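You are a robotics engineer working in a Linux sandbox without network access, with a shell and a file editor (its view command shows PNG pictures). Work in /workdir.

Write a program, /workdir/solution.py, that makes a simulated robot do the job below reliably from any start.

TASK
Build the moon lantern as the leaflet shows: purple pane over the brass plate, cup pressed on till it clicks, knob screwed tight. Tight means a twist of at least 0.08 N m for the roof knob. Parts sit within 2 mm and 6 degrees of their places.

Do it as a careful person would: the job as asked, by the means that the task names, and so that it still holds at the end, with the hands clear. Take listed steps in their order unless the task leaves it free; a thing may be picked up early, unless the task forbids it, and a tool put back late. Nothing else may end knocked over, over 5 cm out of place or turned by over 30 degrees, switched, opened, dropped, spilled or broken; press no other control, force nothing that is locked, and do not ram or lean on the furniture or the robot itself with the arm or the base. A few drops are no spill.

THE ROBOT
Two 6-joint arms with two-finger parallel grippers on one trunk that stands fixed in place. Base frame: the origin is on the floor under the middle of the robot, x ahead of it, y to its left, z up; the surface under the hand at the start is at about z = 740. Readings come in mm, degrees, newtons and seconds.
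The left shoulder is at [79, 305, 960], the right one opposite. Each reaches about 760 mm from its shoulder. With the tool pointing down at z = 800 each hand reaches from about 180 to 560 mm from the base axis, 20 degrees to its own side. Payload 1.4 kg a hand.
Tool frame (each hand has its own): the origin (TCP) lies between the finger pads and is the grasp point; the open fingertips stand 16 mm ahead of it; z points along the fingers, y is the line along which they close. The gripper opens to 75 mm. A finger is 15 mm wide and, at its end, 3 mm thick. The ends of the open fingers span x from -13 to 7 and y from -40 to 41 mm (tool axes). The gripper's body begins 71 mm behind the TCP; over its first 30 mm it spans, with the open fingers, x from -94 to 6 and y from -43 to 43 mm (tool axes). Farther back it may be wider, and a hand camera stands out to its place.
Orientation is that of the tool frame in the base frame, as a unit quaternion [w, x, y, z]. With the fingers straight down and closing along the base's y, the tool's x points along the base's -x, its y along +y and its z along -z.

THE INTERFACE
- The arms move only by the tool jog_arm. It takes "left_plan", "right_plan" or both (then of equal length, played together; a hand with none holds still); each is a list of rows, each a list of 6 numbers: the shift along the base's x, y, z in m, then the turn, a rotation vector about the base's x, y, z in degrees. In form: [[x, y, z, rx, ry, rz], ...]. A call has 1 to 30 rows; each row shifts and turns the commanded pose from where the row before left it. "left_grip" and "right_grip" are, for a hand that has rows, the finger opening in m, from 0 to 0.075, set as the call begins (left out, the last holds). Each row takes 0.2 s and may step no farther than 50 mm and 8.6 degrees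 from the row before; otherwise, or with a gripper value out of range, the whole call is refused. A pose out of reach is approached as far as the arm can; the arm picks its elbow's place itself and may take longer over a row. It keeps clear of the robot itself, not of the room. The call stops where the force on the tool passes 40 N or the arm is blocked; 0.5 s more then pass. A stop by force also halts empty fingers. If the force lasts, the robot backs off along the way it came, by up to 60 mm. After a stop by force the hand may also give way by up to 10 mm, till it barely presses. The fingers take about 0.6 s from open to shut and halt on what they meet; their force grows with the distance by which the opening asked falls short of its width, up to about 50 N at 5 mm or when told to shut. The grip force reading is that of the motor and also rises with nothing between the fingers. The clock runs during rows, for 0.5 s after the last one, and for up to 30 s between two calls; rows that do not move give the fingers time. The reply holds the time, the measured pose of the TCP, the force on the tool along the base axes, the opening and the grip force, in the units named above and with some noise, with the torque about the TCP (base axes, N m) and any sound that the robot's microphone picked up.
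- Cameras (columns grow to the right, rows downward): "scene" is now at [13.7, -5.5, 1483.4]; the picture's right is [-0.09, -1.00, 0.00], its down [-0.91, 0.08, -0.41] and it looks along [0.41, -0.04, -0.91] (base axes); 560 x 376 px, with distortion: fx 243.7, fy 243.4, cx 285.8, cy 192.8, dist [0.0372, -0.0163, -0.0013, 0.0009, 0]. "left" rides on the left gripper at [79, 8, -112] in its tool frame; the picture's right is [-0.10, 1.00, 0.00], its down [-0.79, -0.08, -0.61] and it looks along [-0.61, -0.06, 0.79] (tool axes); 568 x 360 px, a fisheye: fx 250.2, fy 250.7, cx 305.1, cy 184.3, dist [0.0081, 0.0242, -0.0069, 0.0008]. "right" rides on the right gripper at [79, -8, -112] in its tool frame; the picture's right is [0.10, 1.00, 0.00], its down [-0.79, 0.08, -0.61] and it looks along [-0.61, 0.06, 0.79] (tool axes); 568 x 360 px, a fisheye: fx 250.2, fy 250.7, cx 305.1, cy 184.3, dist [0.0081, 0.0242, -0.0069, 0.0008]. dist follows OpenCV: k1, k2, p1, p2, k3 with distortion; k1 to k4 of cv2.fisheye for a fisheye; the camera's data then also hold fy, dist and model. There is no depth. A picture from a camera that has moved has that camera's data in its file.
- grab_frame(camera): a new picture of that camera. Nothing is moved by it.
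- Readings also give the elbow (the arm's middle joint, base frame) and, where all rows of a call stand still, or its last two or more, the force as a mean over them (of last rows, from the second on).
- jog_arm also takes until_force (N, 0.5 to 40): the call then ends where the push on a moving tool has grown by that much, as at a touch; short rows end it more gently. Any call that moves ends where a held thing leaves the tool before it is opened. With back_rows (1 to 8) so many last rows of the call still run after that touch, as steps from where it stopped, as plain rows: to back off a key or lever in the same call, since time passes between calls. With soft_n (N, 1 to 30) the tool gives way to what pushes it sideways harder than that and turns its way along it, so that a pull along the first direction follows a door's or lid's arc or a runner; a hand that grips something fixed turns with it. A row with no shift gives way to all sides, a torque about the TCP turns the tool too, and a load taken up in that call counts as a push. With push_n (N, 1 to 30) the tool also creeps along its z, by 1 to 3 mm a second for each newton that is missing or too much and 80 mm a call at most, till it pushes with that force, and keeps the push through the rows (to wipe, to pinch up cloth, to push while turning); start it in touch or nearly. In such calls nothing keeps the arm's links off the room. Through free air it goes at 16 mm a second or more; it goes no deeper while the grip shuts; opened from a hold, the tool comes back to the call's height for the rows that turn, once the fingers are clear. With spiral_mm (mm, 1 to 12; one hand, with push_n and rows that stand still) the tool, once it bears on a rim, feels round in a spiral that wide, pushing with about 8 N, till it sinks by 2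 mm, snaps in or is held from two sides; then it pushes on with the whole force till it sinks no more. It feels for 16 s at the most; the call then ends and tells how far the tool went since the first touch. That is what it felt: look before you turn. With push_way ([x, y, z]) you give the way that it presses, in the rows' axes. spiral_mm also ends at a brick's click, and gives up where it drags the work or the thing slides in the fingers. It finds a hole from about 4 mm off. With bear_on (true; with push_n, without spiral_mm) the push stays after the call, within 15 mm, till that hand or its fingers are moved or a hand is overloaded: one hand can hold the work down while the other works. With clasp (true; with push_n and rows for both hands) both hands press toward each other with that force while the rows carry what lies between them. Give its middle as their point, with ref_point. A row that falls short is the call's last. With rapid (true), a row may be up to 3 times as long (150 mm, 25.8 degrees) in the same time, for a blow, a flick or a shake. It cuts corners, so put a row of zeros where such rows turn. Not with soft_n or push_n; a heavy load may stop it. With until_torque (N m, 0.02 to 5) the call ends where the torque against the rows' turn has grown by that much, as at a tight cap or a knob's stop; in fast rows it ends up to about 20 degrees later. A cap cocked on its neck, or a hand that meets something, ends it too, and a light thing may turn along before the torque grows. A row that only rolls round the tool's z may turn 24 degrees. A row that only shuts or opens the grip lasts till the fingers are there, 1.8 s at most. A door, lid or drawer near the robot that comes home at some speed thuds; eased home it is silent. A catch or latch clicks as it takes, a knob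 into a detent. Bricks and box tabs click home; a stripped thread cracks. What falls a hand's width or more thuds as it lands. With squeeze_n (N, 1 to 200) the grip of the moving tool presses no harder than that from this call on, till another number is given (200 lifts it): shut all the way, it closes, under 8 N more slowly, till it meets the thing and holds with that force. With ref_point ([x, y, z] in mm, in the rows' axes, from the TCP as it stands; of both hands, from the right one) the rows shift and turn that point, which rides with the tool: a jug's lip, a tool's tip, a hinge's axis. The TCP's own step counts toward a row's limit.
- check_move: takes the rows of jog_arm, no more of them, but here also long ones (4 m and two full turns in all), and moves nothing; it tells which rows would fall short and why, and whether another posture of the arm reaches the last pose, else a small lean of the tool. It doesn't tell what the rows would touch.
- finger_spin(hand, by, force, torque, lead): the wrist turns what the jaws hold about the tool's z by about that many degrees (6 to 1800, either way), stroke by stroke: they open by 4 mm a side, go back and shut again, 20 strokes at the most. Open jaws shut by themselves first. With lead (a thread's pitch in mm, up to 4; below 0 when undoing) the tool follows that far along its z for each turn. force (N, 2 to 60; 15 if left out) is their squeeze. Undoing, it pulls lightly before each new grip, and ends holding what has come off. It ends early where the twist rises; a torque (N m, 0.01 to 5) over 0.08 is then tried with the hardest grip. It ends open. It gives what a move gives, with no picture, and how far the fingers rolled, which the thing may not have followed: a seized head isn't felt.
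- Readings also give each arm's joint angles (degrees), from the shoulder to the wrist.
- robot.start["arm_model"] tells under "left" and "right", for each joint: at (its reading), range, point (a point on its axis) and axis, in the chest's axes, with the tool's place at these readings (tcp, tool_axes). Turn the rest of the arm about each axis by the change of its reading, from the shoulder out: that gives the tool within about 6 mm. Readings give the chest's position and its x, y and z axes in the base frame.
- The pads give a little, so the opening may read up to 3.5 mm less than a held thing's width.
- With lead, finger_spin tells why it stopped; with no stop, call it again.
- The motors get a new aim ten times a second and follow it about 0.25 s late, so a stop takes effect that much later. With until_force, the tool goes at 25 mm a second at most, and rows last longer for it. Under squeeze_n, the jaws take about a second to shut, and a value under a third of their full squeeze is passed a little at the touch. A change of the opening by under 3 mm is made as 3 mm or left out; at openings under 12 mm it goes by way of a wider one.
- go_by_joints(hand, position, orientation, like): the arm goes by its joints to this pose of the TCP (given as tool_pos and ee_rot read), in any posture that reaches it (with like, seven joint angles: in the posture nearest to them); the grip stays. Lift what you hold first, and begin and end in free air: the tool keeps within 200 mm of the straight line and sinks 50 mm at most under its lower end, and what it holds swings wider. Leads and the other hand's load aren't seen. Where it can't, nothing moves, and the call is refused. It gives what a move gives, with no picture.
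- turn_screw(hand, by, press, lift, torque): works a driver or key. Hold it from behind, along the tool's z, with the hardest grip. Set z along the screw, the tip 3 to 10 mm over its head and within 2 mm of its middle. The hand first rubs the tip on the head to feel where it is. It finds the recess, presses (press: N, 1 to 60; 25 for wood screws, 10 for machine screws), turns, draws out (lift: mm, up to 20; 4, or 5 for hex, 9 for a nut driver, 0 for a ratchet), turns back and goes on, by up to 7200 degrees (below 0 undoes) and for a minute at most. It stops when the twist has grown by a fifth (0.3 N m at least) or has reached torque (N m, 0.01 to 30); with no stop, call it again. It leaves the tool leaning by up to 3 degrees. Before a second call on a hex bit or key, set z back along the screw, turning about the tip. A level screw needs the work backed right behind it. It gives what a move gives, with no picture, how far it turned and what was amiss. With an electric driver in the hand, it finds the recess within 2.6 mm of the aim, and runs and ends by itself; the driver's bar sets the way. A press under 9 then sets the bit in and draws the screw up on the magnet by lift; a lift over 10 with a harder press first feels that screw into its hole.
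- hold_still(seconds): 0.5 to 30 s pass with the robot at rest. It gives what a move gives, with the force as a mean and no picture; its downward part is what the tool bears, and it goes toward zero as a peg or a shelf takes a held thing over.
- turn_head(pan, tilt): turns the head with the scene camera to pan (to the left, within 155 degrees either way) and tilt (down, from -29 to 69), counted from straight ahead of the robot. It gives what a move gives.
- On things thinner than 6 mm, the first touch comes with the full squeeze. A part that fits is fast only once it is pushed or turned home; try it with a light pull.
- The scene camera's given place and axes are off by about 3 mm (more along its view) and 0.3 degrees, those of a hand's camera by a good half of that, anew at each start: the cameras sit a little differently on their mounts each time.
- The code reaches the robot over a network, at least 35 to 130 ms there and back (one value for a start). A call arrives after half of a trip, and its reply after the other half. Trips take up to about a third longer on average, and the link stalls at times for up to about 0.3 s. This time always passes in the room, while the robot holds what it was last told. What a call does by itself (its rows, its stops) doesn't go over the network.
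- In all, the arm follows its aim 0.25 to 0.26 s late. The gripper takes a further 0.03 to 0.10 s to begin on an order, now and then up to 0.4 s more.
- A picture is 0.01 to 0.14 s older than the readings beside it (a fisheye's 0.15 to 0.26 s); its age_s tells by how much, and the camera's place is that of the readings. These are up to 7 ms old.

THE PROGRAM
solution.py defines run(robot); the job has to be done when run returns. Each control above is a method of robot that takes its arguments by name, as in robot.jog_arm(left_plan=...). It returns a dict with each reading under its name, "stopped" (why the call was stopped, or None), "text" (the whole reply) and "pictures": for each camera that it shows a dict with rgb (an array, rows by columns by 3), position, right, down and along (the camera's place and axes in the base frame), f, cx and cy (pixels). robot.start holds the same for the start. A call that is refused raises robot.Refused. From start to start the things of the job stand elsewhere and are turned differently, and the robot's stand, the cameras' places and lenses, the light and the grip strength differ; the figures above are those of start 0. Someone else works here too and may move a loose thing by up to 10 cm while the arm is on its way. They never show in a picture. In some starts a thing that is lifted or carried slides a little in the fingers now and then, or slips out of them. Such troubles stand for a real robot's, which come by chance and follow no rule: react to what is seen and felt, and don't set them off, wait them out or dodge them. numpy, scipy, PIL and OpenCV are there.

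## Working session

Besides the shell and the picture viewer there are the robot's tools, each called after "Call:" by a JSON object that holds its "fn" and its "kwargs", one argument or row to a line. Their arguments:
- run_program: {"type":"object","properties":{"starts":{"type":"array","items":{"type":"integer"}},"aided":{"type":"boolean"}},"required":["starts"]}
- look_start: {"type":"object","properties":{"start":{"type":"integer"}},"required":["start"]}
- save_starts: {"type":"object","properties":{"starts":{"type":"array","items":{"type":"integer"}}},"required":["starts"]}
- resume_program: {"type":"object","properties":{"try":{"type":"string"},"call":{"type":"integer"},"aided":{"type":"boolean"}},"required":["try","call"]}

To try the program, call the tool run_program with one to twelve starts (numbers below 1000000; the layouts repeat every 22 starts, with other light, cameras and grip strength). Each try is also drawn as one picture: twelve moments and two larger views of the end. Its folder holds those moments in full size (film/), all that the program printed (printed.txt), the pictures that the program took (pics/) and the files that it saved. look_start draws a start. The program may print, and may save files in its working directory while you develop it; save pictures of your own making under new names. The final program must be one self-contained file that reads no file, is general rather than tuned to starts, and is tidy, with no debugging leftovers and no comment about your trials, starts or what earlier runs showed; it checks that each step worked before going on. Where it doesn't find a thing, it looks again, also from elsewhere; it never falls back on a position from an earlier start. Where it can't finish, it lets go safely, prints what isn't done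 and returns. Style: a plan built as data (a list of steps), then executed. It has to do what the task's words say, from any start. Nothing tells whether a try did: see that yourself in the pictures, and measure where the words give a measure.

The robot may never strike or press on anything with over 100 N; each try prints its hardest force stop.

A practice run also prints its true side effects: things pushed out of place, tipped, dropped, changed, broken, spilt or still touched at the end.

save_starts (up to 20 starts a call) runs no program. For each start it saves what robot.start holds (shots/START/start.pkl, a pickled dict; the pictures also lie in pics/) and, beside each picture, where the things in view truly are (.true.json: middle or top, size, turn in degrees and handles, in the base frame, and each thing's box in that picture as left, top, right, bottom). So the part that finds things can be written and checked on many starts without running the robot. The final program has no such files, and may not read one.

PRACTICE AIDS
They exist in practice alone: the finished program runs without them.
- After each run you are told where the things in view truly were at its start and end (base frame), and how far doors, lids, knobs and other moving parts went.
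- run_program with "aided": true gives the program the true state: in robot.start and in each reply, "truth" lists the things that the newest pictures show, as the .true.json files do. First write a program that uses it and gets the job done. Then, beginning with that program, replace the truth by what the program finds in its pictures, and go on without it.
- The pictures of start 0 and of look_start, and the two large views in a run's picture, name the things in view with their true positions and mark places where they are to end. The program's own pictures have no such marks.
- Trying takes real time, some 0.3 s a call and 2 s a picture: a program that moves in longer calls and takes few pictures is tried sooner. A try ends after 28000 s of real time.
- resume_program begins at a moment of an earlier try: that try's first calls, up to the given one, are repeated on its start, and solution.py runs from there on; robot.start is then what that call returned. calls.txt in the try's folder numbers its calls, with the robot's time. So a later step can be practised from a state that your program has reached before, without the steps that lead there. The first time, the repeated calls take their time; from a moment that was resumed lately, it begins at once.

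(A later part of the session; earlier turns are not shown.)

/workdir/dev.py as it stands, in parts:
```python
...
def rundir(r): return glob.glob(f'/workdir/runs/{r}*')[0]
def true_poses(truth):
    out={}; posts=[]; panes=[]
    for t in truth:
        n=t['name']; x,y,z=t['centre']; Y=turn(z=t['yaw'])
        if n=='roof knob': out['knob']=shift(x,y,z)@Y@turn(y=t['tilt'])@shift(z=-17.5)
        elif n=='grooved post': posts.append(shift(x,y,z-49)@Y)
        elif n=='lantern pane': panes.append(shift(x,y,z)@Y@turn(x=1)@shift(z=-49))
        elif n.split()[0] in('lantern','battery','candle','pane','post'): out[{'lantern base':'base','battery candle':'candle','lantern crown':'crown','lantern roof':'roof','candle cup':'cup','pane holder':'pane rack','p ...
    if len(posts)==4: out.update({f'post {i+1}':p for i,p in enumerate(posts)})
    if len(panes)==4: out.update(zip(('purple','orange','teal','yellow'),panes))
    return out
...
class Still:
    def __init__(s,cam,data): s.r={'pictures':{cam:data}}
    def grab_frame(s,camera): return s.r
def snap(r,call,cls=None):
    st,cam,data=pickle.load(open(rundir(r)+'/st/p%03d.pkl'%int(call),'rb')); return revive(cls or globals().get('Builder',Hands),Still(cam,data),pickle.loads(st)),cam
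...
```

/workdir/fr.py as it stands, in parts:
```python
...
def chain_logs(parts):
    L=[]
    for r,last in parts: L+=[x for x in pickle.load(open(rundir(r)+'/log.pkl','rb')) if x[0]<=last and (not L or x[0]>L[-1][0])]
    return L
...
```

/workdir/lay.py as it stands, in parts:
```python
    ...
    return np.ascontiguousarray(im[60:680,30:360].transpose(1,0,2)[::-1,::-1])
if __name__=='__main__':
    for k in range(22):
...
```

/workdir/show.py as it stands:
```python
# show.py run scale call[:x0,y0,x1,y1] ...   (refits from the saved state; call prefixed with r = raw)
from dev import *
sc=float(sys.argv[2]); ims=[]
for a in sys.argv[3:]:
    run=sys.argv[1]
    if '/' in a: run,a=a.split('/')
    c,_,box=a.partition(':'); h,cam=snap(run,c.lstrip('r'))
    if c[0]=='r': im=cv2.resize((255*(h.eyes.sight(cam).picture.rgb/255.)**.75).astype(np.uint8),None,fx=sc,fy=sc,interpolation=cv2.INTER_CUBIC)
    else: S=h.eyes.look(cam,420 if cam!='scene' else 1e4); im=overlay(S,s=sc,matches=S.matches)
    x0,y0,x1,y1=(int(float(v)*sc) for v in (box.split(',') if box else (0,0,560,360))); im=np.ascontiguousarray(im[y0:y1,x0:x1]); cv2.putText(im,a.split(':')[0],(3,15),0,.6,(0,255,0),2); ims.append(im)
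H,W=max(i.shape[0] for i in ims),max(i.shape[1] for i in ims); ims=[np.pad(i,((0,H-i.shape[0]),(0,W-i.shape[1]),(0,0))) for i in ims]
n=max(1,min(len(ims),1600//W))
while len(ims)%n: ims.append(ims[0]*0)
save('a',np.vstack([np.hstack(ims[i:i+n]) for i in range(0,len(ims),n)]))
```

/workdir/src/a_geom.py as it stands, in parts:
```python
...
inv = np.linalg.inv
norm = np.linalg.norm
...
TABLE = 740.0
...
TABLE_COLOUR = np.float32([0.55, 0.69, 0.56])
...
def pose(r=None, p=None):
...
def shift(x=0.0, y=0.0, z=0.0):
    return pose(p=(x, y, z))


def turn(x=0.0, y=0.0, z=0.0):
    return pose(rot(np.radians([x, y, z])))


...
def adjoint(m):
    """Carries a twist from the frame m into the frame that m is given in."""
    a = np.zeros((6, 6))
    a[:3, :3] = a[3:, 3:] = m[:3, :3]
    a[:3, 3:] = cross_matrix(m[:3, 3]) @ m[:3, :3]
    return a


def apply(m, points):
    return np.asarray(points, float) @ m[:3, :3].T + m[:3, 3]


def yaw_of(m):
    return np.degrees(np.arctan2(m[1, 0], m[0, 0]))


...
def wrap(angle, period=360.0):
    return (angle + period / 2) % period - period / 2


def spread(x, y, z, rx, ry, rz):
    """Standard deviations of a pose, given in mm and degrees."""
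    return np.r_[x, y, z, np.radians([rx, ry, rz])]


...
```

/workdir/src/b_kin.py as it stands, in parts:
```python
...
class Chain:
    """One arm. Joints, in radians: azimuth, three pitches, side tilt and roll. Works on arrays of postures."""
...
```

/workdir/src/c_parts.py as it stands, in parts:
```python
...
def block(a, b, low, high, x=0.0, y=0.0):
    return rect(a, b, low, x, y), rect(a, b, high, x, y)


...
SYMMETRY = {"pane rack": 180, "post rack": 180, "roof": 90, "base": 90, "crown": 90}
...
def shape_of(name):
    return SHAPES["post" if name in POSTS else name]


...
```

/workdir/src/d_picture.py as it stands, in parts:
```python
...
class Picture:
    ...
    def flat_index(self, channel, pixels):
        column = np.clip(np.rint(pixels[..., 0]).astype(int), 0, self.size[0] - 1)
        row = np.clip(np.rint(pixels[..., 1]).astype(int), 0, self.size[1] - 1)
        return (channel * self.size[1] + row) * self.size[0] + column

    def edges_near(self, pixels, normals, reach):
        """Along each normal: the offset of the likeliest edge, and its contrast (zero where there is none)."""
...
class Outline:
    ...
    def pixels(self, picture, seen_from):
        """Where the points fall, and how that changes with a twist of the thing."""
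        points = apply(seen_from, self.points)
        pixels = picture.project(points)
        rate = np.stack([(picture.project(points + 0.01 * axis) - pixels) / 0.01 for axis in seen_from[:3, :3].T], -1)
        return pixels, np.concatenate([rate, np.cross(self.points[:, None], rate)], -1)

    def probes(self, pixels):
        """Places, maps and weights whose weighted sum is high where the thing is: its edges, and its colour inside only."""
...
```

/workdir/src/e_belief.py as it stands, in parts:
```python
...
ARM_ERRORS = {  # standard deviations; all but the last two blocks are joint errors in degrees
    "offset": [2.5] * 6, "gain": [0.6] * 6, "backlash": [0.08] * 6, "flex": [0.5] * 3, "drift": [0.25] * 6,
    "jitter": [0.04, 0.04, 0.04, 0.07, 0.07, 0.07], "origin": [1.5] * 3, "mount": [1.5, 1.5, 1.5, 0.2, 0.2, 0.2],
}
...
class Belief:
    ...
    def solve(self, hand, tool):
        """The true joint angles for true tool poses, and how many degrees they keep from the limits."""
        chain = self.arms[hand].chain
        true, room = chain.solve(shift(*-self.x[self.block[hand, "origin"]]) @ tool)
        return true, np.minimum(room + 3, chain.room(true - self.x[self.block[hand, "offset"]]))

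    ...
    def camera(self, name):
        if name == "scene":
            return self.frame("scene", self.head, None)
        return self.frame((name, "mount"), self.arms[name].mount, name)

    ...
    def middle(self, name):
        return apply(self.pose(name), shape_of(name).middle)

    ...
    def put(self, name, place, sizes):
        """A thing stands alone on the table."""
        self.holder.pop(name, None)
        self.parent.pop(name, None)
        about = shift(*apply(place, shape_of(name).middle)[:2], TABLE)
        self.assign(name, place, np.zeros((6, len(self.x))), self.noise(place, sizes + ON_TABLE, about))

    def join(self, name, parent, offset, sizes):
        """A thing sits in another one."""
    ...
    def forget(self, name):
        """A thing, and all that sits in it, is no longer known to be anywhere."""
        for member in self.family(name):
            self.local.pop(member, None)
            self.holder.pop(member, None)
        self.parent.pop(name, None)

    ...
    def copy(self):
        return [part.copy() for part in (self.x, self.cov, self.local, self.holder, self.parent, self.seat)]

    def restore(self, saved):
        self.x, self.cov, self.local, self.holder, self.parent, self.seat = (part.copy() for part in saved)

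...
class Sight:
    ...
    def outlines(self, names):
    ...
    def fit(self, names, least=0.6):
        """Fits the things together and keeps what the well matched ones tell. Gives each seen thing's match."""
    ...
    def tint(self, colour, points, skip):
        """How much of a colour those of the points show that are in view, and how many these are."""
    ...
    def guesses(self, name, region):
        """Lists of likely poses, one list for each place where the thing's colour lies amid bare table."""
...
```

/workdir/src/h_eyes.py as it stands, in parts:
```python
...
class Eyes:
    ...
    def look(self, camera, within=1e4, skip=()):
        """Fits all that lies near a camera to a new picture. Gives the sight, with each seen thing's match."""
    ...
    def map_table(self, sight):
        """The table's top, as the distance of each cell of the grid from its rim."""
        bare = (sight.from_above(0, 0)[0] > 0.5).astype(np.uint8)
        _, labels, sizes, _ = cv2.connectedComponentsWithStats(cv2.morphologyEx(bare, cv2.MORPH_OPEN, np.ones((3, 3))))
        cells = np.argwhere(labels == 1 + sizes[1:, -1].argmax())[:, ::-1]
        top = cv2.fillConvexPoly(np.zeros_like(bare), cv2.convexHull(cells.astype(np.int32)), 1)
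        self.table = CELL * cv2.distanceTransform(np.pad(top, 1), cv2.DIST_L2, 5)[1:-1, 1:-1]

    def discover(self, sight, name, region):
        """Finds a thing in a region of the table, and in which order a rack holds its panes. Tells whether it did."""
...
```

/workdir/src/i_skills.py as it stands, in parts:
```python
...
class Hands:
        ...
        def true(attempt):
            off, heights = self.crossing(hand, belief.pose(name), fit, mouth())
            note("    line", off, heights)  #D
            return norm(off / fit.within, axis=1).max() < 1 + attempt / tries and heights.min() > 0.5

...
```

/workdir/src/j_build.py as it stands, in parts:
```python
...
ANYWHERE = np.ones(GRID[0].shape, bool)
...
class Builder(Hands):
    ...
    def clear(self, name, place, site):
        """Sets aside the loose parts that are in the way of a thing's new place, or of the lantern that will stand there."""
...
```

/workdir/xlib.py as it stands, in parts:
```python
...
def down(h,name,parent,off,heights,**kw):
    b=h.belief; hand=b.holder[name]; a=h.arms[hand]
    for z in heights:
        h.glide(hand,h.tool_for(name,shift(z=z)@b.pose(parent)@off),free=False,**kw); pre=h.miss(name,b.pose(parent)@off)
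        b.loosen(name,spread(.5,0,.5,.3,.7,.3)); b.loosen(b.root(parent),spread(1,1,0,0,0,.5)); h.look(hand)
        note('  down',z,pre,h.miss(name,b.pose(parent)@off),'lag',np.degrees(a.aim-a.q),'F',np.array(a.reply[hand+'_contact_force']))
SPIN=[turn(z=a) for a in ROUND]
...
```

```bash
cd /workdir; cut -c1-230 runs/028_start1/notes.txt | grep -v "line \|dip " | head -120
```

```text
[0] travel left [130.0,560.0,1000.0] 1 0
[1] travel right [130.0,-560.0,1000.0] 1 0
[4] travel left [330.0,380.0,970.0] 1 10.0
[6]      low: purple 0.12 orange 0.20 teal 0.13 yellow 0.09
[6] travel left [360.0,110.0,960.0] 1 10.0
[8] travel left [130.0,560.0,1000.0] 1 0
[9] travel right [330.0,-380.0,970.0] 1 10.0
[11] travel right [360.0,-110.0,960.0] 1 10.0
[13]      low: pane rack 0.23 purple 0.18 orange 0.14 teal 0.15 yellow 0.18
[13] ==== MARK survey parts cpu 6
[13] PLAN cup 1.99 right 20.0
[13] travel right [314.0,-65.0,799.0] 1 0
[15] pick cup [12.3,-3.8,1.4]
[20]   at [0.6,-0.6,-1.6]
[22]   width 42.7
[24] travel right [464.0,-40.0,811.0] 2 0
[31]    press 6 [-0.8,0.3,-0.6,-0.4,0.8,-0.1] base(458,-39,754/-173/0)
[32]    press 12 [-0.9,0.2,-1.4,-0.4,0.7,-0.1] base(458,-39,754/-173/0)
[33]    >> jog_arm ['heard: snap']
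[33]    press 18 [-1.4,-0.3,-3.0,-0.5,0.9,-0.1] base(458,-39,754/-173/0)
[37]    after [0.0,0.1,0.0,-0.0,0.0,-0.0] base(458,-39,754/-173/0)
[37] ==== MARK mount cup cpu 9
[37] SITE 37.5 23.93 [345.0,-10.0,740.0] 172.75
[37] travel right [130.0,-560.0,1000.0] 1 0
[38] travel left [454.0,-32.0,820.0] 2 0
[41]      low: post 4 0.58
[41] pick base [6.7,2.2,7.3]
[43]      low: post 4 0.59
[46]   at [-3.1,1.7,-3.0]
[47]   at [-0.4,1.7,-1.4]
[49]   width 42.7
[51] travel left [344.0,-9.0,803.0] 1 0
[55]    sink 6.61 -1.58
[56]    sink -1.58 -1.67
[60]      low: post 4 0.47
[60] ==== MARK site base cpu 30
[60] PLAN candle 1.12 left 10.0
[60] travel left [297.0,330.0,837.0] 1 0
[62] pick candle [-4.4,-0.9,-4.3]
[66]      low: post rack 0.59
[67]   at [0.4,-1.3,-0.6]
[68]      low: post rack 0.56 cup 0.61
[69]   width 35.7
[71]      low: post rack 0.59
[71] travel left [347.0,-5.0,838.0] 2 0
[73]      low: roof 0.62
[75]      low: cup 0.60
[78]      low: post 4 0.62
[81]    press 3 [-0.9,-0.3,-1.2,0.3,0.2,-0.2] base(337,-3,754/172/0)
[85]    after [-0.5,0.2,-0.0,-0.0,0.0,-0.0] base(337,-3,754/172/0)
[85] ==== MARK mount candle cpu 33
[85] PLAN post 1 1.52 left 10.0
[85] travel left [449.0,313.0,902.0] 2 0
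[87] pick post 1 [1.8,-0.7,-1.3]
[90]   at [-1.0,-1.6,-1.4]
[91]   at [0.6,-0.6,-0.4]
[93]   width 19.2
[95] travel left [397.0,35.0,864.0] 2 0
[98]      low: base 0.61 cup 0.53
[100]      low: base 0.57 cup 0.52
[103]      low: base 0.61 cup 0.53
[106]    press 4 [1.2,0.6,0.4,-0.0,-0.3,-0.2] base(337,-3,754/172/0) post(387,35,811/172/1)
[107]    press 8 [1.7,1.5,-0.3,-0.0,-0.4,-0.3] base(337,-3,754/172/0) post(387,35,811/172/1)
[111]      low: base 0.58 cup 0.59
[111]    after [0.0,0.0,0.0,-0.0,0.0,-0.0] base(337,-3,754/172/0)
[111] ==== MARK mount post 1 cpu 36
[111] PLAN post 2 1.55 left 10.0
[111] travel left [473.0,258.0,902.0] 1 0
[113] pick post 2 [1.0,-0.9,-1.2]
[116]   at [-0.6,0.7,-0.4]
[118]   width 19.2
[120] travel left [307.0,45.0,863.0] 2 0
[122]      low: base 0.61
[124]      low: base 0.57
[128]    press 4 [-1.9,-3.6,11.4,-0.8,0.5,-0.2] base(337,-3,754/172/0) post(296,49,823/-98/1)
[129]    press 8 [-2.4,-3.7,11.2,-0.8,0.5,-0.2] base(337,-3,754/172/0) post(296,49,823/-98/1)
[133]      low: base 0.58
[133]    after [-0.0,0.1,0.0,-0.0,-0.0,0.0] base(337,-3,754/172/0)
[133] ==== MARK mount post 2 cpu 38
[133] PLAN post 3 2.1 left 0.0
[133] travel left [510.0,209.0,904.0] 2 0
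[135]      low: cup 0.53
[135] pick post 3 [1.0,2.0,-0.1]
[137]      low: base 0.54 cup 0.58
[138]   at [-1.4,0.1,-1.8]
[139]   at [-1.0,0.1,-1.7]
[140]      low: post 4 0.60 base 0.52 cup 0.61
[141]   width 19.2
[143]      low: base 0.55 cup 0.49
[143] travel left [297.0,-44.0,864.0] 3 0
[145]      low: cup 0.49 candle 0.58
[147]      low: cup 0.52 candle 0.49
[150]      low: cup 0.51 candle 0.52
[154]    press 4 [-1.5,0.3,-0.7,0.1,0.2,-0.1] base(337,-3,754/172/0)
[155]    press 8 [-1.9,0.0,-1.2,0.2,0.2,-0.2] base(337,-3,754/172/0)
[159]      low: cup 0.55
[159]    after [0.0,0.1,0.0,-0.1,0.0,-0.2] base(337,-3,754/172/0)
[159] ==== MARK mount post 3 cpu 42
[159] PLAN post 4 1.87 left 20.0
[159] travel left [522.0,180.0,897.0] 3 0
[161]      low: base 0.49 crown 0.62 cup 0.53 candle 0.62
[161] pick post 4 [-0.2,5.9,-3.8]
[163]      low: base 0.50 cup 0.54
[165]      low: base 0.46 cup 0.58
[166]   at [0.3,-1.5,-1.1]
[167]      low: base 0.50 cup 0.60
[168]   width 19.2
[170]      low: base 0.52
[170] travel left [382.0,-55.0,864.0] 3 0
[172]      low: cup 0.57
[176]      low: cup 0.61
[179]    press 4 [0.3,1.3,-0.7,0.3,-0.3,-0.0] base(337,-3,754/172/0)
[180]    press 8 [-0.2,2.5,-1.7,0.4,-0.3,-0.2] base(337,-3,754/172/0)
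[184]      low: cup 0.54
[184]    after [0.1,0.0,0.0,-0.0,0.0,0.1] base(337,-3,754/172/0)
[184] ==== MARK mount post 4 cpu 46
[184] PLAN purple 1.57 left 20.0
[184] travel left [300.0,680.0,885.0] 2 0
[186]      low: purple 0.11 orange 0.18 teal 0.12 yellow 0.09
[186] TROUBLE the purple is not where it was 
```

```bash
cd /workdir && cut -c1-200 runs/028_start4/notes.txt | grep -v "line \|dip " | tail -42; echo; cut -c1-200 runs/028_start3/notes.txt | grep "TROUBLE\|low\|RECOV\|LOCA\|PLAN\|NUDGE\|MARK\|SITE"
```

```text
[40]      low: post rack 0.61
[40]    after [0.1,-0.0,-0.0,0.0,0.0,-0.0] base(438,-22,754/171/0)
[40] ==== MARK mount cup cpu 9
[40] SITE 25.19 20.21 [330.0,-30.0,740.0] -173.24
[40] travel right [431.0,-24.0,820.0] 1 0
[42]      low: post rack 0.60
[42] pick base [-4.0,0.3,-0.4]
[44]      low: post rack 0.55
[46]      low: post rack 0.44
[47]   at [-2.4,0.3,-2.6]
[48]   at [0.7,0.4,-0.6]
[49]      low: post rack 0.46
[50]   width 42.8
[52]      low: post rack 0.39
[52] travel right [330.0,-30.0,802.0] 2 0
[54]      low: cup 0.57
[56]    sink 3.81 0.06
[57]    sink 0.06 -0.23
[61] ==== MARK site base cpu 30
[61] PLAN candle 1.14 left 10.0
[61] travel right [130.0,-560.0,1000.0] 1 0
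[62] travel left [439.0,434.0,837.0] 1 0
[64]      low: post rack 0.59 candle 0.31
[64] TROUBLE the candle is not where it was 
[66] travel left [130.0,560.0,1000.0] 1 0
[69] RECOVER {'pane rack': np.float64(0.84), 'post rack': np.float64(0.86), 'roof': np.float64(0.95), 'base': np.float64(0.83), 'crown': np.float64(0.94), 'candle': np.float64(0.92), 'knob': np.float6
[69] PLAN candle 1.17 left 10.0
[69] travel left [438.0,434.0,837.0] 1 0
[71]      low: candle 0.27
[71] TROUBLE the candle is not where it was 
[73] travel left [130.0,560.0,1000.0] 1 0
[76] RECOVER {'pane rack': np.float64(0.83), 'post rack': np.float64(0.86), 'roof': np.float64(0.95), 'base': np.float64(0.83), 'crown': np.float64(0.95), 'candle': np.float64(0.93), 'knob': np.float6
[76] PLAN candle 1.19 left 10.0
[76] travel left [438.0,434.0,837.0] 1 0
[78]      low: post rack 0.50 candle 0.31
[78] TROUBLE the candle is not where it was 
[80] travel left [130.0,560.0,1000.0] 1 0
[83] RECOVER {'pane rack': np.float64(0.83), 'post rack': np.float64(0.86), 'roof': np.float64(0.95), 'base': np.float64(0.83), 'crown': np.float64(0.95), 'candle': np.float64(0.92), 'knob': np.float6
[83] PLAN candle 1.2 left 10.0
[83] travel left [438.0,434.0,837.0] 1 0
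[85]      low: post rack 0.55 candle 0.33
[85] TROUBLE the candle is not where it was 

[6]      low: pane rack 0.62
[8]      low: pane rack 0.57
[13] ==== MARK survey parts cpu 7
[13] PLAN cup 2.1 left 20.0
[16]      low: crown 0.45
[18]      low: crown 0.44
[20]      low: crown 0.36
[23]      low: crown 0.34
[26]      low: crown 0.45
[28]      low: post rack 0.51 base 0.37
[28] TROUBLE the base is not where it was 
[32]      low: post 3 0.56
[32] RECOVER {'pane rack': np.float64(0.76), 'post rack': np.float64(0.8), 'roof': np.float64(0.92), 'base': np.float64(0.86), 'crown': np.float64(0.95), 'candle': np.float64(0.91), 'knob': np.float64
[34]      low: base 0.41
[34] TROUBLE the base is not where it was 
[38]      low: post 3 0.59
[38] RECOVER {'pane rack': np.float64(0.74), 'post rack': np.float64(0.81), 'roof': np.float64(0.93), 'base': np.float64(0.86), 'crown': np.float64(0.95), 'candle': np.float64(0.91), 'knob': np.float6
[88] ==== MARK mount cup cpu 13
[88] SITE 238.13 19.59 [315.0,-30.0,740.0] 178.49
[101]      low: pane rack 0.55
[110]      low: pane rack 0.56 roof 0.59
[110] ==== MARK site base cpu 41
[110] PLAN candle 1.7 left 20.0
[112]      low: crown 0.49
[124]      low: pane rack 0.62
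[126]      low: pane rack 0.55
[133]      low: roof 0.54
[133] ==== MARK mount candle cpu 44
[133] PLAN post 1 inf None None
[133] NUDGE post rack 0.0 [0.0,0.0,0.0,-0.0,-0.0,-0.0]
[133] TROUBLE the post 1 is out of reach 
[138]      low: cup 0.51
[138] RECOVER {'pane rack': np.float64(0.79), 'post rack': np.float64(0.79), 'roof': np.float64(0.9), 'base': np.float64(0.86), 'crown': np.float64(0.95), 'knob': np.float64(0.92)}
[138] PLAN post 1 inf None None
[138] NUDGE post rack 0.0 [0.0,0.0,0.0,0.0,0.0,0.0]
[138] TROUBLE the post 1 is out of reach 
[140]      low: cup 0.52
[140] RECOVER {'pane rack': np.float64(0.79), 'post rack': np.float64(0.8), 'roof': np.float64(0.9), 'base': np.float64(0.85), 'crown': np.float64(0.96), 'knob': np.float64(0.92)}
[140] PLAN post 1 inf None None
[140] NUDGE post rack 0.0 [0.0,0.0,0.0,-0.0,0.0,0.0]
[140] TROUBLE the post 1 is out of reach 
[142]      low: cup 0.51
[142] RECOVER {'pane rack': np.float64(0.78), 'post rack': np.float64(0.79), 'roof': np.float64(0.9), 'base': np.float64(0.85), 'crown': np.float64(0.96), 'knob': np.float64(0.92)}
[142] PLAN post 1 inf None None
[142] NUDGE post rack 0.0 [0.0,0.0,0.0,0.0,0.0,0.0]
[142] TROUBLE the post 1 is out of reach 
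```

```bash
cd /workdir && python show.py 028_start1 1.4 4 6 028_start4/64 028_start3/28
```

```text
(no output)
```

View /workdir/v/a.png

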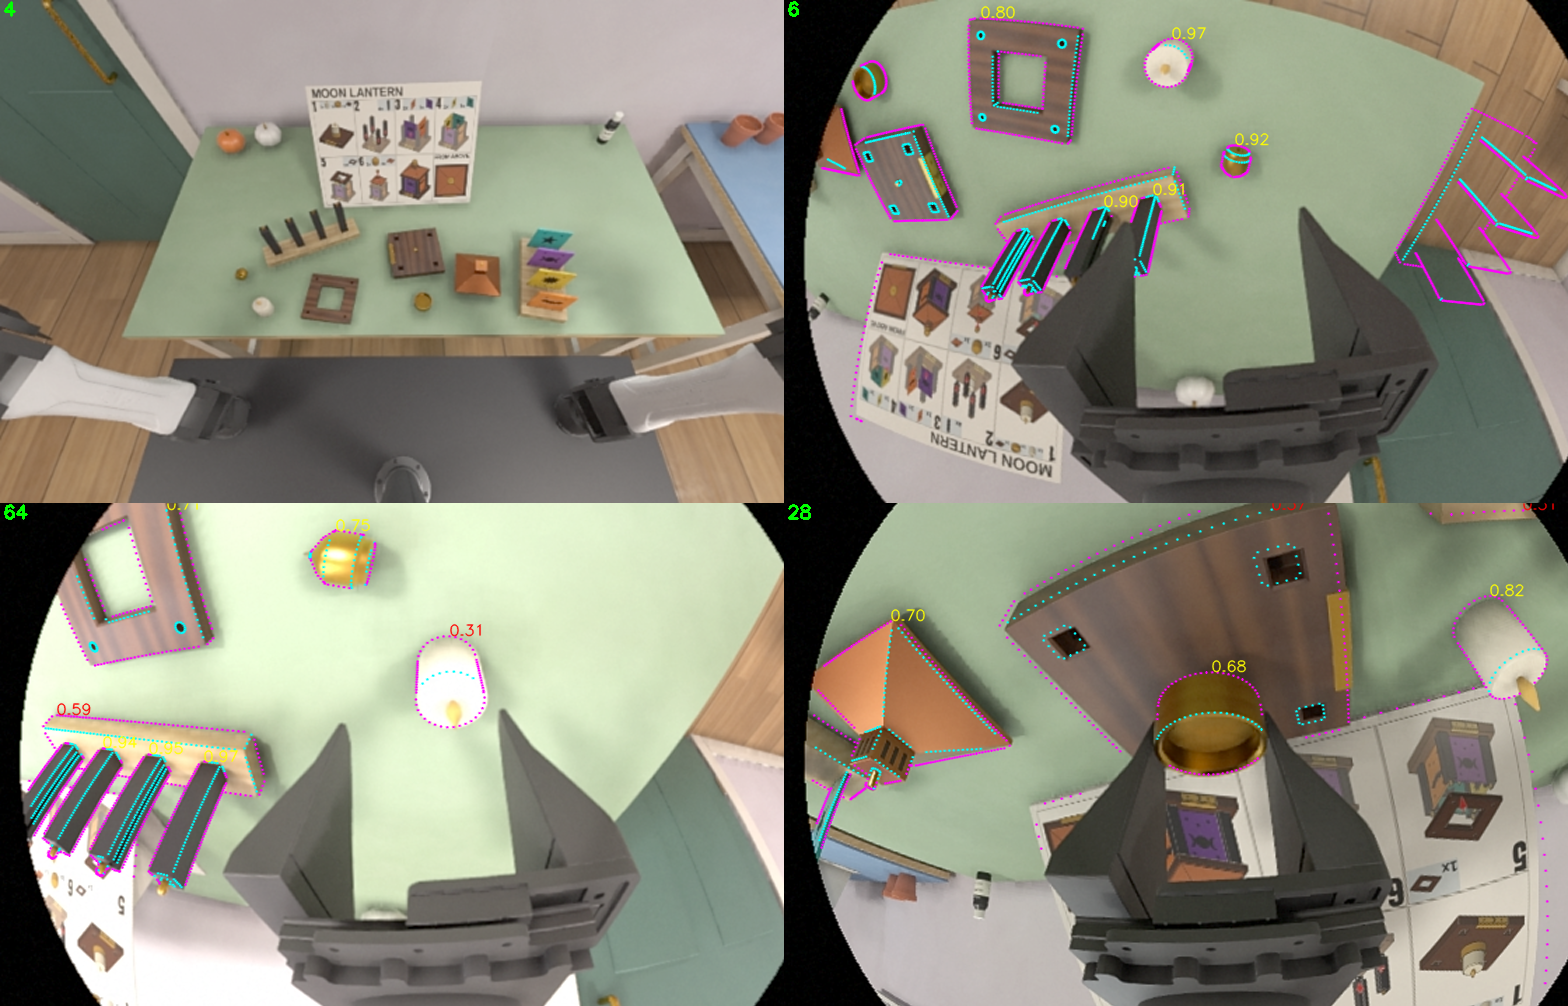

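```bash
cd /workdir && cat > t19.py <<'EOF'
from dev import *
for r,c,names in (('028_start3',28,['base','roof','cup']),('028_start3',20,['crown']),('028_start4',64,['candle','post rack']),('028_start1',161,['base','cup']),('028_start1',100,['base','cup'])):
    h,cam=snap(r,c); S=h.eyes.look(cam,420); p=S.picture; b=h.belief; t=h.eyes.tables[cam]; print(r,c,cam,'table',t)
    hsv=cv2.cvtColor(p.rgb*(TABLE_COLOUR/t/255).astype(np.float32),cv2.COLOR_RGB2HSV); hsv[...,0]=(hsv[...,0]+130)%360-130
    back=inv(b.camera(cam)[0])
    for n,o in S.outlines(names).items():
        px,_=o.pixels(p,back@b.pose(n)); spots,ch,sg=o.probes(px); ins=sg[:,1:]>0
        q=np.rint(spots[:,1:][ins]).astype(int); v=hsv[q[:,1],q[:,0]]
        off,con=p.edges_near(px,o.normals,1.5); tint=p.colour.ravel()[p.flat_index(ch[:,1:],spots[:,1:])][ins]
        print('  ',n,'%.2f'%S.matches[n],'tint %.2f'%tint.mean(),'H',np.percentile(v[:,0],[10,50,90]),'S',np.percentile(v[:,1],[10,50,90]),'V',np.percentile(v[:,2],[10,50,90]),'con',np.percentile(con,[10,50,90]),'|off|',np.median(np.abs(off)).round(2))
h,cam=snap('028_start1',4); S=h.eyes.look(cam); h.eyes.map_table(S)
h.eyes.discover(S,'leaflet',ANYWHERE); b=h.belief; saved=b.copy()
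for places in S.guesses('pane rack',h.eyes.table>0):
    for place in places:
        b.restore(saved); b.put('pane rack',place,spread(6,6,0,0,0,5)); m=S.fit(['pane rack'],.4); print(place[:2,3],round(yaw_of(place)),m,b.pose('pane rack')[:2,3])
EOF
python t19.py
```

```text
028_start3 28 left table [0.56 0.64 0.51]
   base 0.37 tint 0.39 H [ 24.52  42.4  119.11] S [0.19 0.31 0.76] V [0.16 0.27 0.6 ] con [0.01 0.03 0.27] |off| 0.77
   roof 0.70 tint 0.75 H [24.01 26.87 58.88] S [0.24 0.61 0.76] V [0.33 0.53 0.76] con [0.19 0.37 0.68] |off| 0.86
   cup 0.68 tint 0.95 H [35.16 41.1  44.41] S [0.69 0.8  1.  ] V [0.22 0.27 0.48] con [0.05 0.12 0.73] |off| 0.64
028_start3 20 left table [0.44 0.5  0.39]
   crown 0.36 tint 0.46 H [ 23.41 112.61 126.52] S [0.2  0.22 0.42] V [0.35 0.42 0.67] con [0.01 0.03 0.06] |off| 0.63
028_start4 64 left table [0.84 0.91 0.73]
   candle 0.31 tint 0.07 H [110.95 173.48 188.85] S [0.13 0.14 0.18] V [0.6  0.76 0.77] con [0.   0.38 0.8 ] |off| 0.94
   post rack 0.59 tint 0.49 H [50.36 64.3  93.08] S [0.16 0.27 0.35] V [0.33 0.59 0.73] con [0.08 0.22 0.39] |off| 0.59
028_start1 161 left table [0.52 0.58 0.45]
   base 0.49 tint 0.26 H [29.62 57.67 96.29] S [0.15 0.23 0.63] V [0.15 0.29 0.44] con [0.04 0.13 0.52] |off| 0.46
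   cup 0.53 tint 0.26 H [22.47 32.69 47.98] S [0.24 0.76 1.  ] V [0.12 0.18 0.36] con [0.03 0.16 0.33] |off| 0.2
028_start1 100 left table [0.55 0.61 0.48]
   base 0.57 tint 0.32 H [26.5  49.75 85.84] S [0.07 0.28 0.55] V [0.15 0.34 0.58] con [0.08 0.18 0.6 ] |off| 0.45
   cup 0.52 tint 0.25 H [23.5  29.83 81.31] S [0.11 0.69 1.  ] V [0.14 0.2  0.89] con [0.03 0.14 0.87] |off| 0.31
[492. 216.] 20 {'pane rack': np.float64(0.5532186071806208)} [514.25 227.39]
[472. 260.] 30 {'pane rack': np.float64(0.5136541388587771)} [494.74 265.72]
[496. 220.] 10 {'pane rack': np.float64(0.48374846737779825)} [511.87 237.21]
[472. 260.] 40 {'pane rack': np.float64(0.524676660951828)} [497.56 262.7 ]
[404. 656.] 110 {'pane rack': np.float64(0.41873632765336743)} [393.07 674.31]
[408. 660.] 120 {'pane rack': np.float64(0.15171944953119992)} [408. 660.]
[396. 672.] 100 {'pane rack': np.float64(0.6505083017243412)} [386.65 686.2 ]
[392. 684.] 90 {'pane rack': np.float64(0.6890257177865663)} [386.04 693.56]
[ 380. -344.] 80 {'pane rack': np.float64(0.6694621340774689)} [ 384.73 -348.23]
[456. 332.] 30 {'pane rack': np.float64(0.4763028608526195)} [471.24 333.35]
[444. 328.] 20 {'pane rack': np.float64(0.45224632613472343)} [465.62 329.47]
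[456. 332.] 10 {'pane rack': np.float64(0.462623653134638)} [470.61 330.52]
[444. 328.] 40 {'pane rack': np.float64(0.22328389527927334)} [444. 328.]
[472. 336.] 0 {'pane rack': np.float64(0.4433966179450763)} [487.71 325.77]
[476. 336.] 170 {'pane rack': np.float64(0.24792493740229296)} [476. 336.]
[ 380. -328.] 90 {'pane rack': np.float64(0.6596669969851623)} [ 390.74 -343.24]
```

```bash
cd /workdir && python show.py 028_start3 1.4 6 8 16 20
```

```text
(no output)
```

View /workdir/v/a.png

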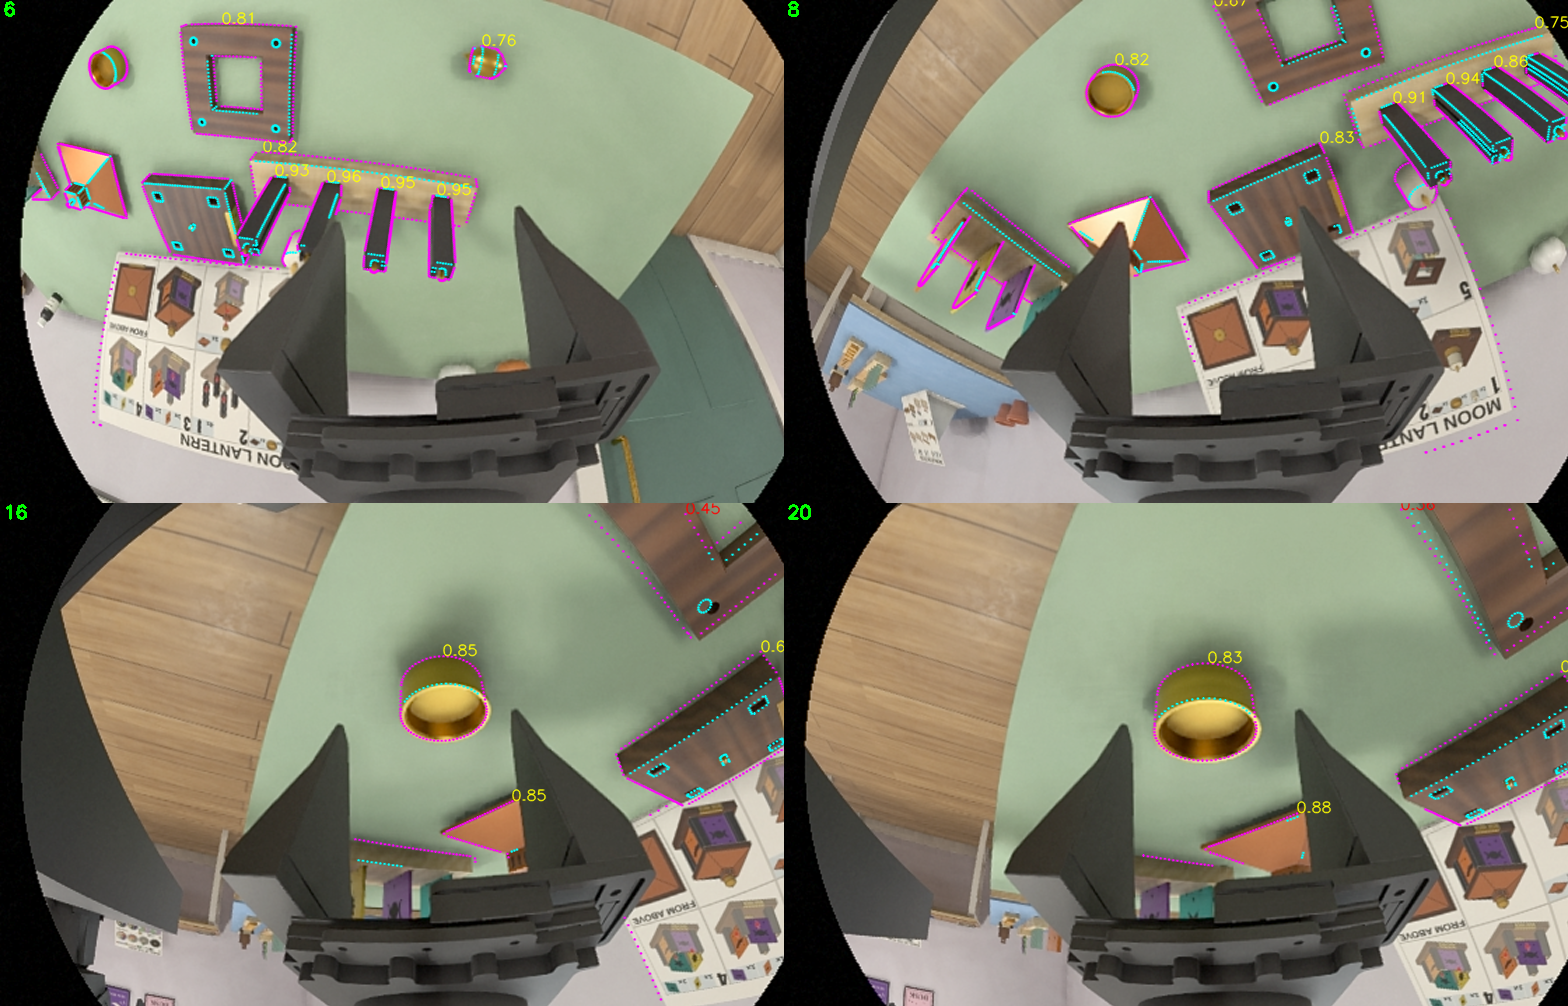

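```bash
cd /workdir && cat > t20.py <<'EOF'
from dev import *
r=sys.argv[1]; L=pickle.load(open(rundir(r)+'/log.pkl','rb')); T={}
for c,n,kw,rep in L:
    for t in rep.get('truth',[]):
        if t['name'] not in('grooved post','lantern pane'): T[t['name']]=t
    if n=='grab_frame' and str(c) in sys.argv[2:]:
        h,cam=snap(r,c); S=h.eyes.look(cam,420 if cam!='scene' else 1e4); b=h.belief; TP=true_poses(T.values()); o=[]
        for k,p in TP.items():
            if k in b.local and k not in b.holder:
                d=(b.middle(k)-apply(p,shape_of(k).middle)); o.append('%s %.1f,%.1f,%.1f'%(k[:6],*d)+('/%.1f'%wrap(yaw_of(b.pose(k))-yaw_of(p),90) if k in SYMMETRY else '')+('(%.2f)'%S.matches[k] if k in S.matches else ''))
        print(c,cam,' '.join(o))
        if cam!='scene': print('    ',*[k+str(np.round(np.degrees(b.x[b.block[cam,k]]) if k not in('origin','mount') else b.x[b.block[cam,k]]*([1,1,1,57,57,57][:6 if k=='mount' else 3]),1).tolist()).replace(' ','') for k in ARM_ERRORS])
EOF
python t20.py 028_start3 6 8 11 13 16 20 28 32; python - <<'EOF'
import json,glob,collections
S=collections.defaultdict(set)
for f in glob.glob('/workdir/shots/*/pics/*.true.json'):
    for t in json.load(open(f))['things']: S[t['name']].add(tuple(t['size']))
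for k,v in S.items(): print(k,list(v)[:6])
EOF
```

```text
6 left base -3.8,9.9,0.0/0.1 candle -4.2,9.8,0.0 crown -3.4,9.0,-0.0/0.3(0.81) roof -2.3,9.7,-0.0/0.5 cup -2.9,9.1,-0.0 knob -2.9,19.5,-0.0(0.76) pane r -2.7,8.3,-0.0/-0.5 post r -4.1,9.5,0.0/-0.1(0.82)
     offset[2.5,-2.4,1.7,-2.4,1.6,3.2] gain[0.0,0.1,0.0,-0.0,0.0,0.0] backlash[-0.0,0.0,0.0,0.0,0.0,-0.0] flex[-0.1,0.0,-0.0] drift[0.0,-0.0,0.0,-0.0,0.0,0.0] jitter[0.0,-0.0,0.0,-0.0,0.0,0.0] origin[-0.5,0.3,-0.3] mount[0.3,-0.5,-0.1,-0.0,-0.0,-0.0]
8 left base -1.3,8.5,0.0/0.0(0.83) candle -1.5,8.3,0.0 crown -1.3,7.4,0.0/0.4(0.67) roof 0.2,7.8,-0.0/0.4 cup -0.3,7.5,-0.0(0.82) knob -1.2,18.2,0.0 pane r -0.3,6.8,-0.0/-0.5 post r -2.1,8.3,0.0/-0.1(0.75)
     offset[1.6,-2.1,1.7,-2.5,1.8,2.2] gain[0.7,0.1,-0.1,-0.2,-0.1,0.3] backlash[-0.0,0.0,-0.0,0.0,-0.0,-0.0] flex[-0.1,0.0,0.0] drift[-0.1,-0.0,0.1,0.2,0.1,-0.2] jitter[-0.0,0.0,0.0,0.0,0.0,-0.0] origin[-2.2,1.5,-0.3] mount[0.8,-0.7,-0.4,0.0,0.0,-0.0]
11 right base -0.8,8.3,0.0/0.1 candle -1.0,8.2,0.0 crown -1.1,7.1,0.0/0.5 roof 1.2,6.4,-0.0/0.5 cup 0.2,7.1,-0.0 knob -0.9,17.9,-0.0 pane r -0.2,6.4,-0.0/-0.6(0.68) post r -1.8,8.0,0.0/-0.1
     offset[1.4,0.0,-0.2,0.3,-0.6,-0.9] gain[-0.0,-0.0,-0.0,0.0,0.0,0.0] backlash[0.0,-0.0,-0.0,-0.0,0.0,-0.0] flex[0.0,-0.0,0.0] drift[0.0,0.0,-0.0,0.0,-0.0,-0.0] jitter[0.0,0.0,-0.0,0.0,-0.0,-0.0] origin[0.0,0.0,0.0] mount[0.0,0.0,-0.0,0.0,0.0,-0.0]
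13 right base -1.1,7.2,-0.0/0.1 candle -1.6,7.2,0.0 crown -1.6,6.0,0.0/0.6 roof 1.0,5.6,-0.0/0.4(0.87) cup -0.1,6.0,0.0(0.92) knob -1.5,16.8,-0.0 pane r -0.1,4.2,-0.0/-0.3(0.83) post r -2.4,7.0,-0.0/-0.1
     offset[0.5,0.3,-0.4,0.0,-0.6,-2.3] gain[-0.1,0.1,0.1,0.0,0.1,-0.1] backlash[0.0,0.0,0.0,-0.0,0.1,-0.0] flex[0.0,-0.0,-0.0] drift[-0.0,0.0,-0.1,-0.0,0.2,-0.1] jitter[-0.0,0.0,-0.0,-0.0,0.0,-0.0] origin[0.3,1.6,0.0] mount[0.4,0.2,0.5,0.0,0.0,-0.0]
16 left base -0.9,7.4,-0.0/0.2(0.67) candle -1.6,7.4,0.0 crown -1.5,5.7,0.0/0.7(0.45) roof 1.5,5.8,0.0/0.6(0.85) cup 0.3,5.7,-0.0(0.85) knob -1.8,16.5,-0.0 pane r 0.7,4.5,-0.0/-0.2 post r -2.5,7.0,0.0/0.1
     offset[1.3,-2.2,2.1,-2.6,1.7,2.0] gain[1.1,0.2,0.2,-0.9,-0.0,0.7] backlash[-0.0,0.0,-0.0,0.0,-0.0,0.0] flex[0.0,0.0,0.0] drift[-0.4,-0.0,0.1,0.2,-0.1,0.2] jitter[-0.0,-0.0,0.0,0.0,-0.0,0.0] origin[-2.5,1.3,0.2] mount[0.5,-0.0,-0.5,0.0,-0.0,-0.0]
20 left base -0.8,7.2,-0.0/0.2(0.63) candle -1.4,7.3,0.0 crown -1.4,5.6,0.0/0.6(0.36) roof 1.6,5.6,0.1/0.5(0.88) cup 0.4,5.7,-0.1(0.83) knob -1.6,16.4,-0.0 pane r 0.8,4.4,-0.0/-0.2 post r -2.3,6.9,0.0/0.1
     offset[1.5,-2.1,2.1,-2.5,1.6,2.0] gain[1.0,0.3,0.2,-0.9,-0.0,0.7] backlash[0.1,0.0,-0.0,0.0,0.0,0.1] flex[0.0,-0.0,0.0] drift[-0.1,0.0,0.1,0.1,-0.2,0.1] jitter[0.0,0.0,0.0,0.0,-0.0,-0.0] origin[-2.7,1.4,0.1] mount[0.4,-0.1,-0.4,0.0,-0.0,-0.0]
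28 left base -0.6,7.1,-0.0/0.2(0.37) candle -0.9,7.1,0.0(0.82) crown -1.2,5.5,0.0/0.6 roof 1.9,5.4,0.1/0.4(0.70) knob -1.4,16.3,-0.0 pane r 1.0,4.3,-0.0/-0.3 post r -2.1,6.8,0.0/0.1(0.51)
     offset[1.5,-1.8,2.1,-2.7,1.6,1.9] gain[1.0,0.8,-0.2,-1.0,-0.0,0.8] backlash[0.2,0.0,0.0,0.0,0.0,0.1] flex[0.2,0.0,0.0] drift[0.2,0.1,0.1,-0.0,-0.1,-0.1] jitter[0.0,0.0,0.0,-0.0,-0.0,-0.0] origin[-3.0,1.5,0.4] mount[0.6,-0.1,-1.1,-0.0,0.0,0.0]
32 scene base -0.6,6.8,-0.0/0.3(0.86) candle -1.2,7.1,0.0(0.91) crown -1.1,5.4,0.0/0.6(0.95) roof 1.8,5.9,0.1/0.6(0.92) knob -1.5,16.8,-0.0(0.90) pane r 0.8,4.5,-0.0/-0.1(0.76) post r -1.8,6.7,0.0/-0.0(0.80)
lantern base [(132.0, 132.0, 28.0)]
battery candle [(37.0, 37.0, 62.0)]
grooved post [(20.0, 20.0, 122.0)]
lantern pane [(79.0, 4.0, 98.0)]
lantern crown [(120.0, 120.0, 12.0)]
lantern roof [(112.0, 112.0, 67.0)]
candle cup [(44.0, 44.0, 20.0)]
roof knob [(28.0, 28.0, 35.0)]
pane holder [(104.0, 216.0, 24.0)]
post holder [(250.0, 56.0, 20.0)]
```

```bash
cd /workdir && cat > t21.py <<'EOF'
# free camera fits against the true map -> true joint errors
from dev import *
def free_fits(r):
    L=pickle.load(open(rundir(r)+'/log.pkl','rb')); T={}; out=[]
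    for c,n,kw,rep in L:
        for t in rep.get('truth',[]):
            if t['name'] not in('grooved post','lantern pane'): T[t['name']]=t
        if n!='grab_frame' or kw['camera']=='scene': continue
        h,cam=snap(r,c); b=h.belief; TP=true_poses(T.values()); a=h.arms[cam]
        for k in list(b.local):
            if k in b.holder or k in('knob','leaflet'): b.local.pop(k); b.parent.pop(k,None)
        for k,p in TP.items():
            if k in b.local and k not in b.parent:
                old=b.pose(k)
                if k in SYMMETRY: d=yaw_of(p)-yaw_of(old); p=p@turn(z=wrap(d,SYMMETRY[k])-d)
                if norm(p[:2,3]-old[:2,3])>30: b.forget(k); continue
                b.put(k,shift(*p[:2,3],TABLE)@turn(z=yaw_of(p)),spread(.3,.3,0,0,0,.3))
        b.holder.clear()
        for hold in (6,2):
            bl=b.block[cam,'mount']; b.cov[bl,bl]+=np.diag(spread(hold,hold,hold,hold/4,hold/4,hold/4)**2); S=h.eyes.look(cam,600)
        eye,ch=b.camera(cam); tool=eye@inv(a.mount); C=adjoint(inv(tool))@ch@b.cov@ch.T@adjoint(inv(tool)).T
        out.append(dict(call=c,cam=cam,q=a.q.copy(),slack=a.slack.copy(),aim=a.aim.copy(),tool=tool,C=C,m=S.matches,F=rep[cam+'_contact_force'],chain=a.chain.__dict__,mount=a.mount,w=a.width,t=rep['time_s']))
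    return out
if __name__=='__main__':
    for r in sys.argv[1:]:
        o=free_fits(r); pickle.dump(o,open('st/ff_%s.pkl'%r,'wb'))
EOF
(python t21.py 028_start3 028_start1 &) ; python t21.py 028_start4 028_start2; sleep 5
cat > t22.py <<'EOF'
from dev import *
o=pickle.load(open('st/ff_%s.pkl'%sys.argv[1],'rb'))
for d in o:
    if d['cam']!=sys.argv[2]: continue
    ch=Chain.__new__(Chain); ch.__dict__.update(d['chain']); tq=ch.solve(d['tool'])[0]; sd=np.sqrt(np.diag(d['C']))
    print(d['call'],np.degrees(d['q']).round().astype(int),'err',np.degrees(tq-d['q']),'sl',''.join('+' if s>.5 else '-' if s<-.5 else '0' for s in d['slack']),'sd %.1f %.2f'%(norm(sd[:3]),np.degrees(norm(sd[3:]))),'m %.2f %.2f'%(min(d['m'].values()),np.mean(list(d['m'].values()))))
EOF
python t22.py 028_start3 left | head -50
```

```text
Traceback (most recent call last):
  File "/workdir/t21.py", line 26, in <module>
    o=free_fits(r); pickle.dump(o,open('st/ff_%s.pkl'%r,'wb'))
  File "/workdir/t21.py", line 22, in free_fits
    out.append(dict(call=c,cam=cam,q=a.q.copy(),slack=a.slack.copy(),aim=a.aim.copy(),tool=tool,C=C,m=S.matches,F=rep[cam+'_contact_force'],chain=a.chain.__dict__,mount=a.mount,w=a.width,t=rep['time_s']))
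                                                                                                                  ~~~^^^^^^^^^^^^^^^^^^^^^^
KeyError: 'left_contact_force'
Traceback (most recent call last):
  File "/workdir/t21.py", line 26, in <module>
    o=free_fits(r); pickle.dump(o,open('st/ff_%s.pkl'%r,'wb'))
  File "/workdir/t21.py", line 22, in free_fits
    out.append(dict(call=c,cam=cam,q=a.q.copy(),slack=a.slack.copy(),aim=a.aim.copy(),tool=tool,C=C,m=S.matches,F=rep[cam+'_contact_force'],chain=a.chain.__dict__,mount=a.mount,w=a.width,t=rep['time_s']))
                                                                                                                  ~~~^^^^^^^^^^^^^^^^^^^^^^
KeyError: 'left_contact_force'
Traceback (most recent call last):
  File "/workdir/t22.py", line 2, in <module>
    o=pickle.load(open('st/ff_%s.pkl'%sys.argv[1],'rb'))
                  ~~~~^^^^^^^^^^^^^^^^^^^^^^^^^^^^^^^^^
FileNotFoundError: [Errno 2] No such file or directory: 'st/ff_028_start3.pkl'
```

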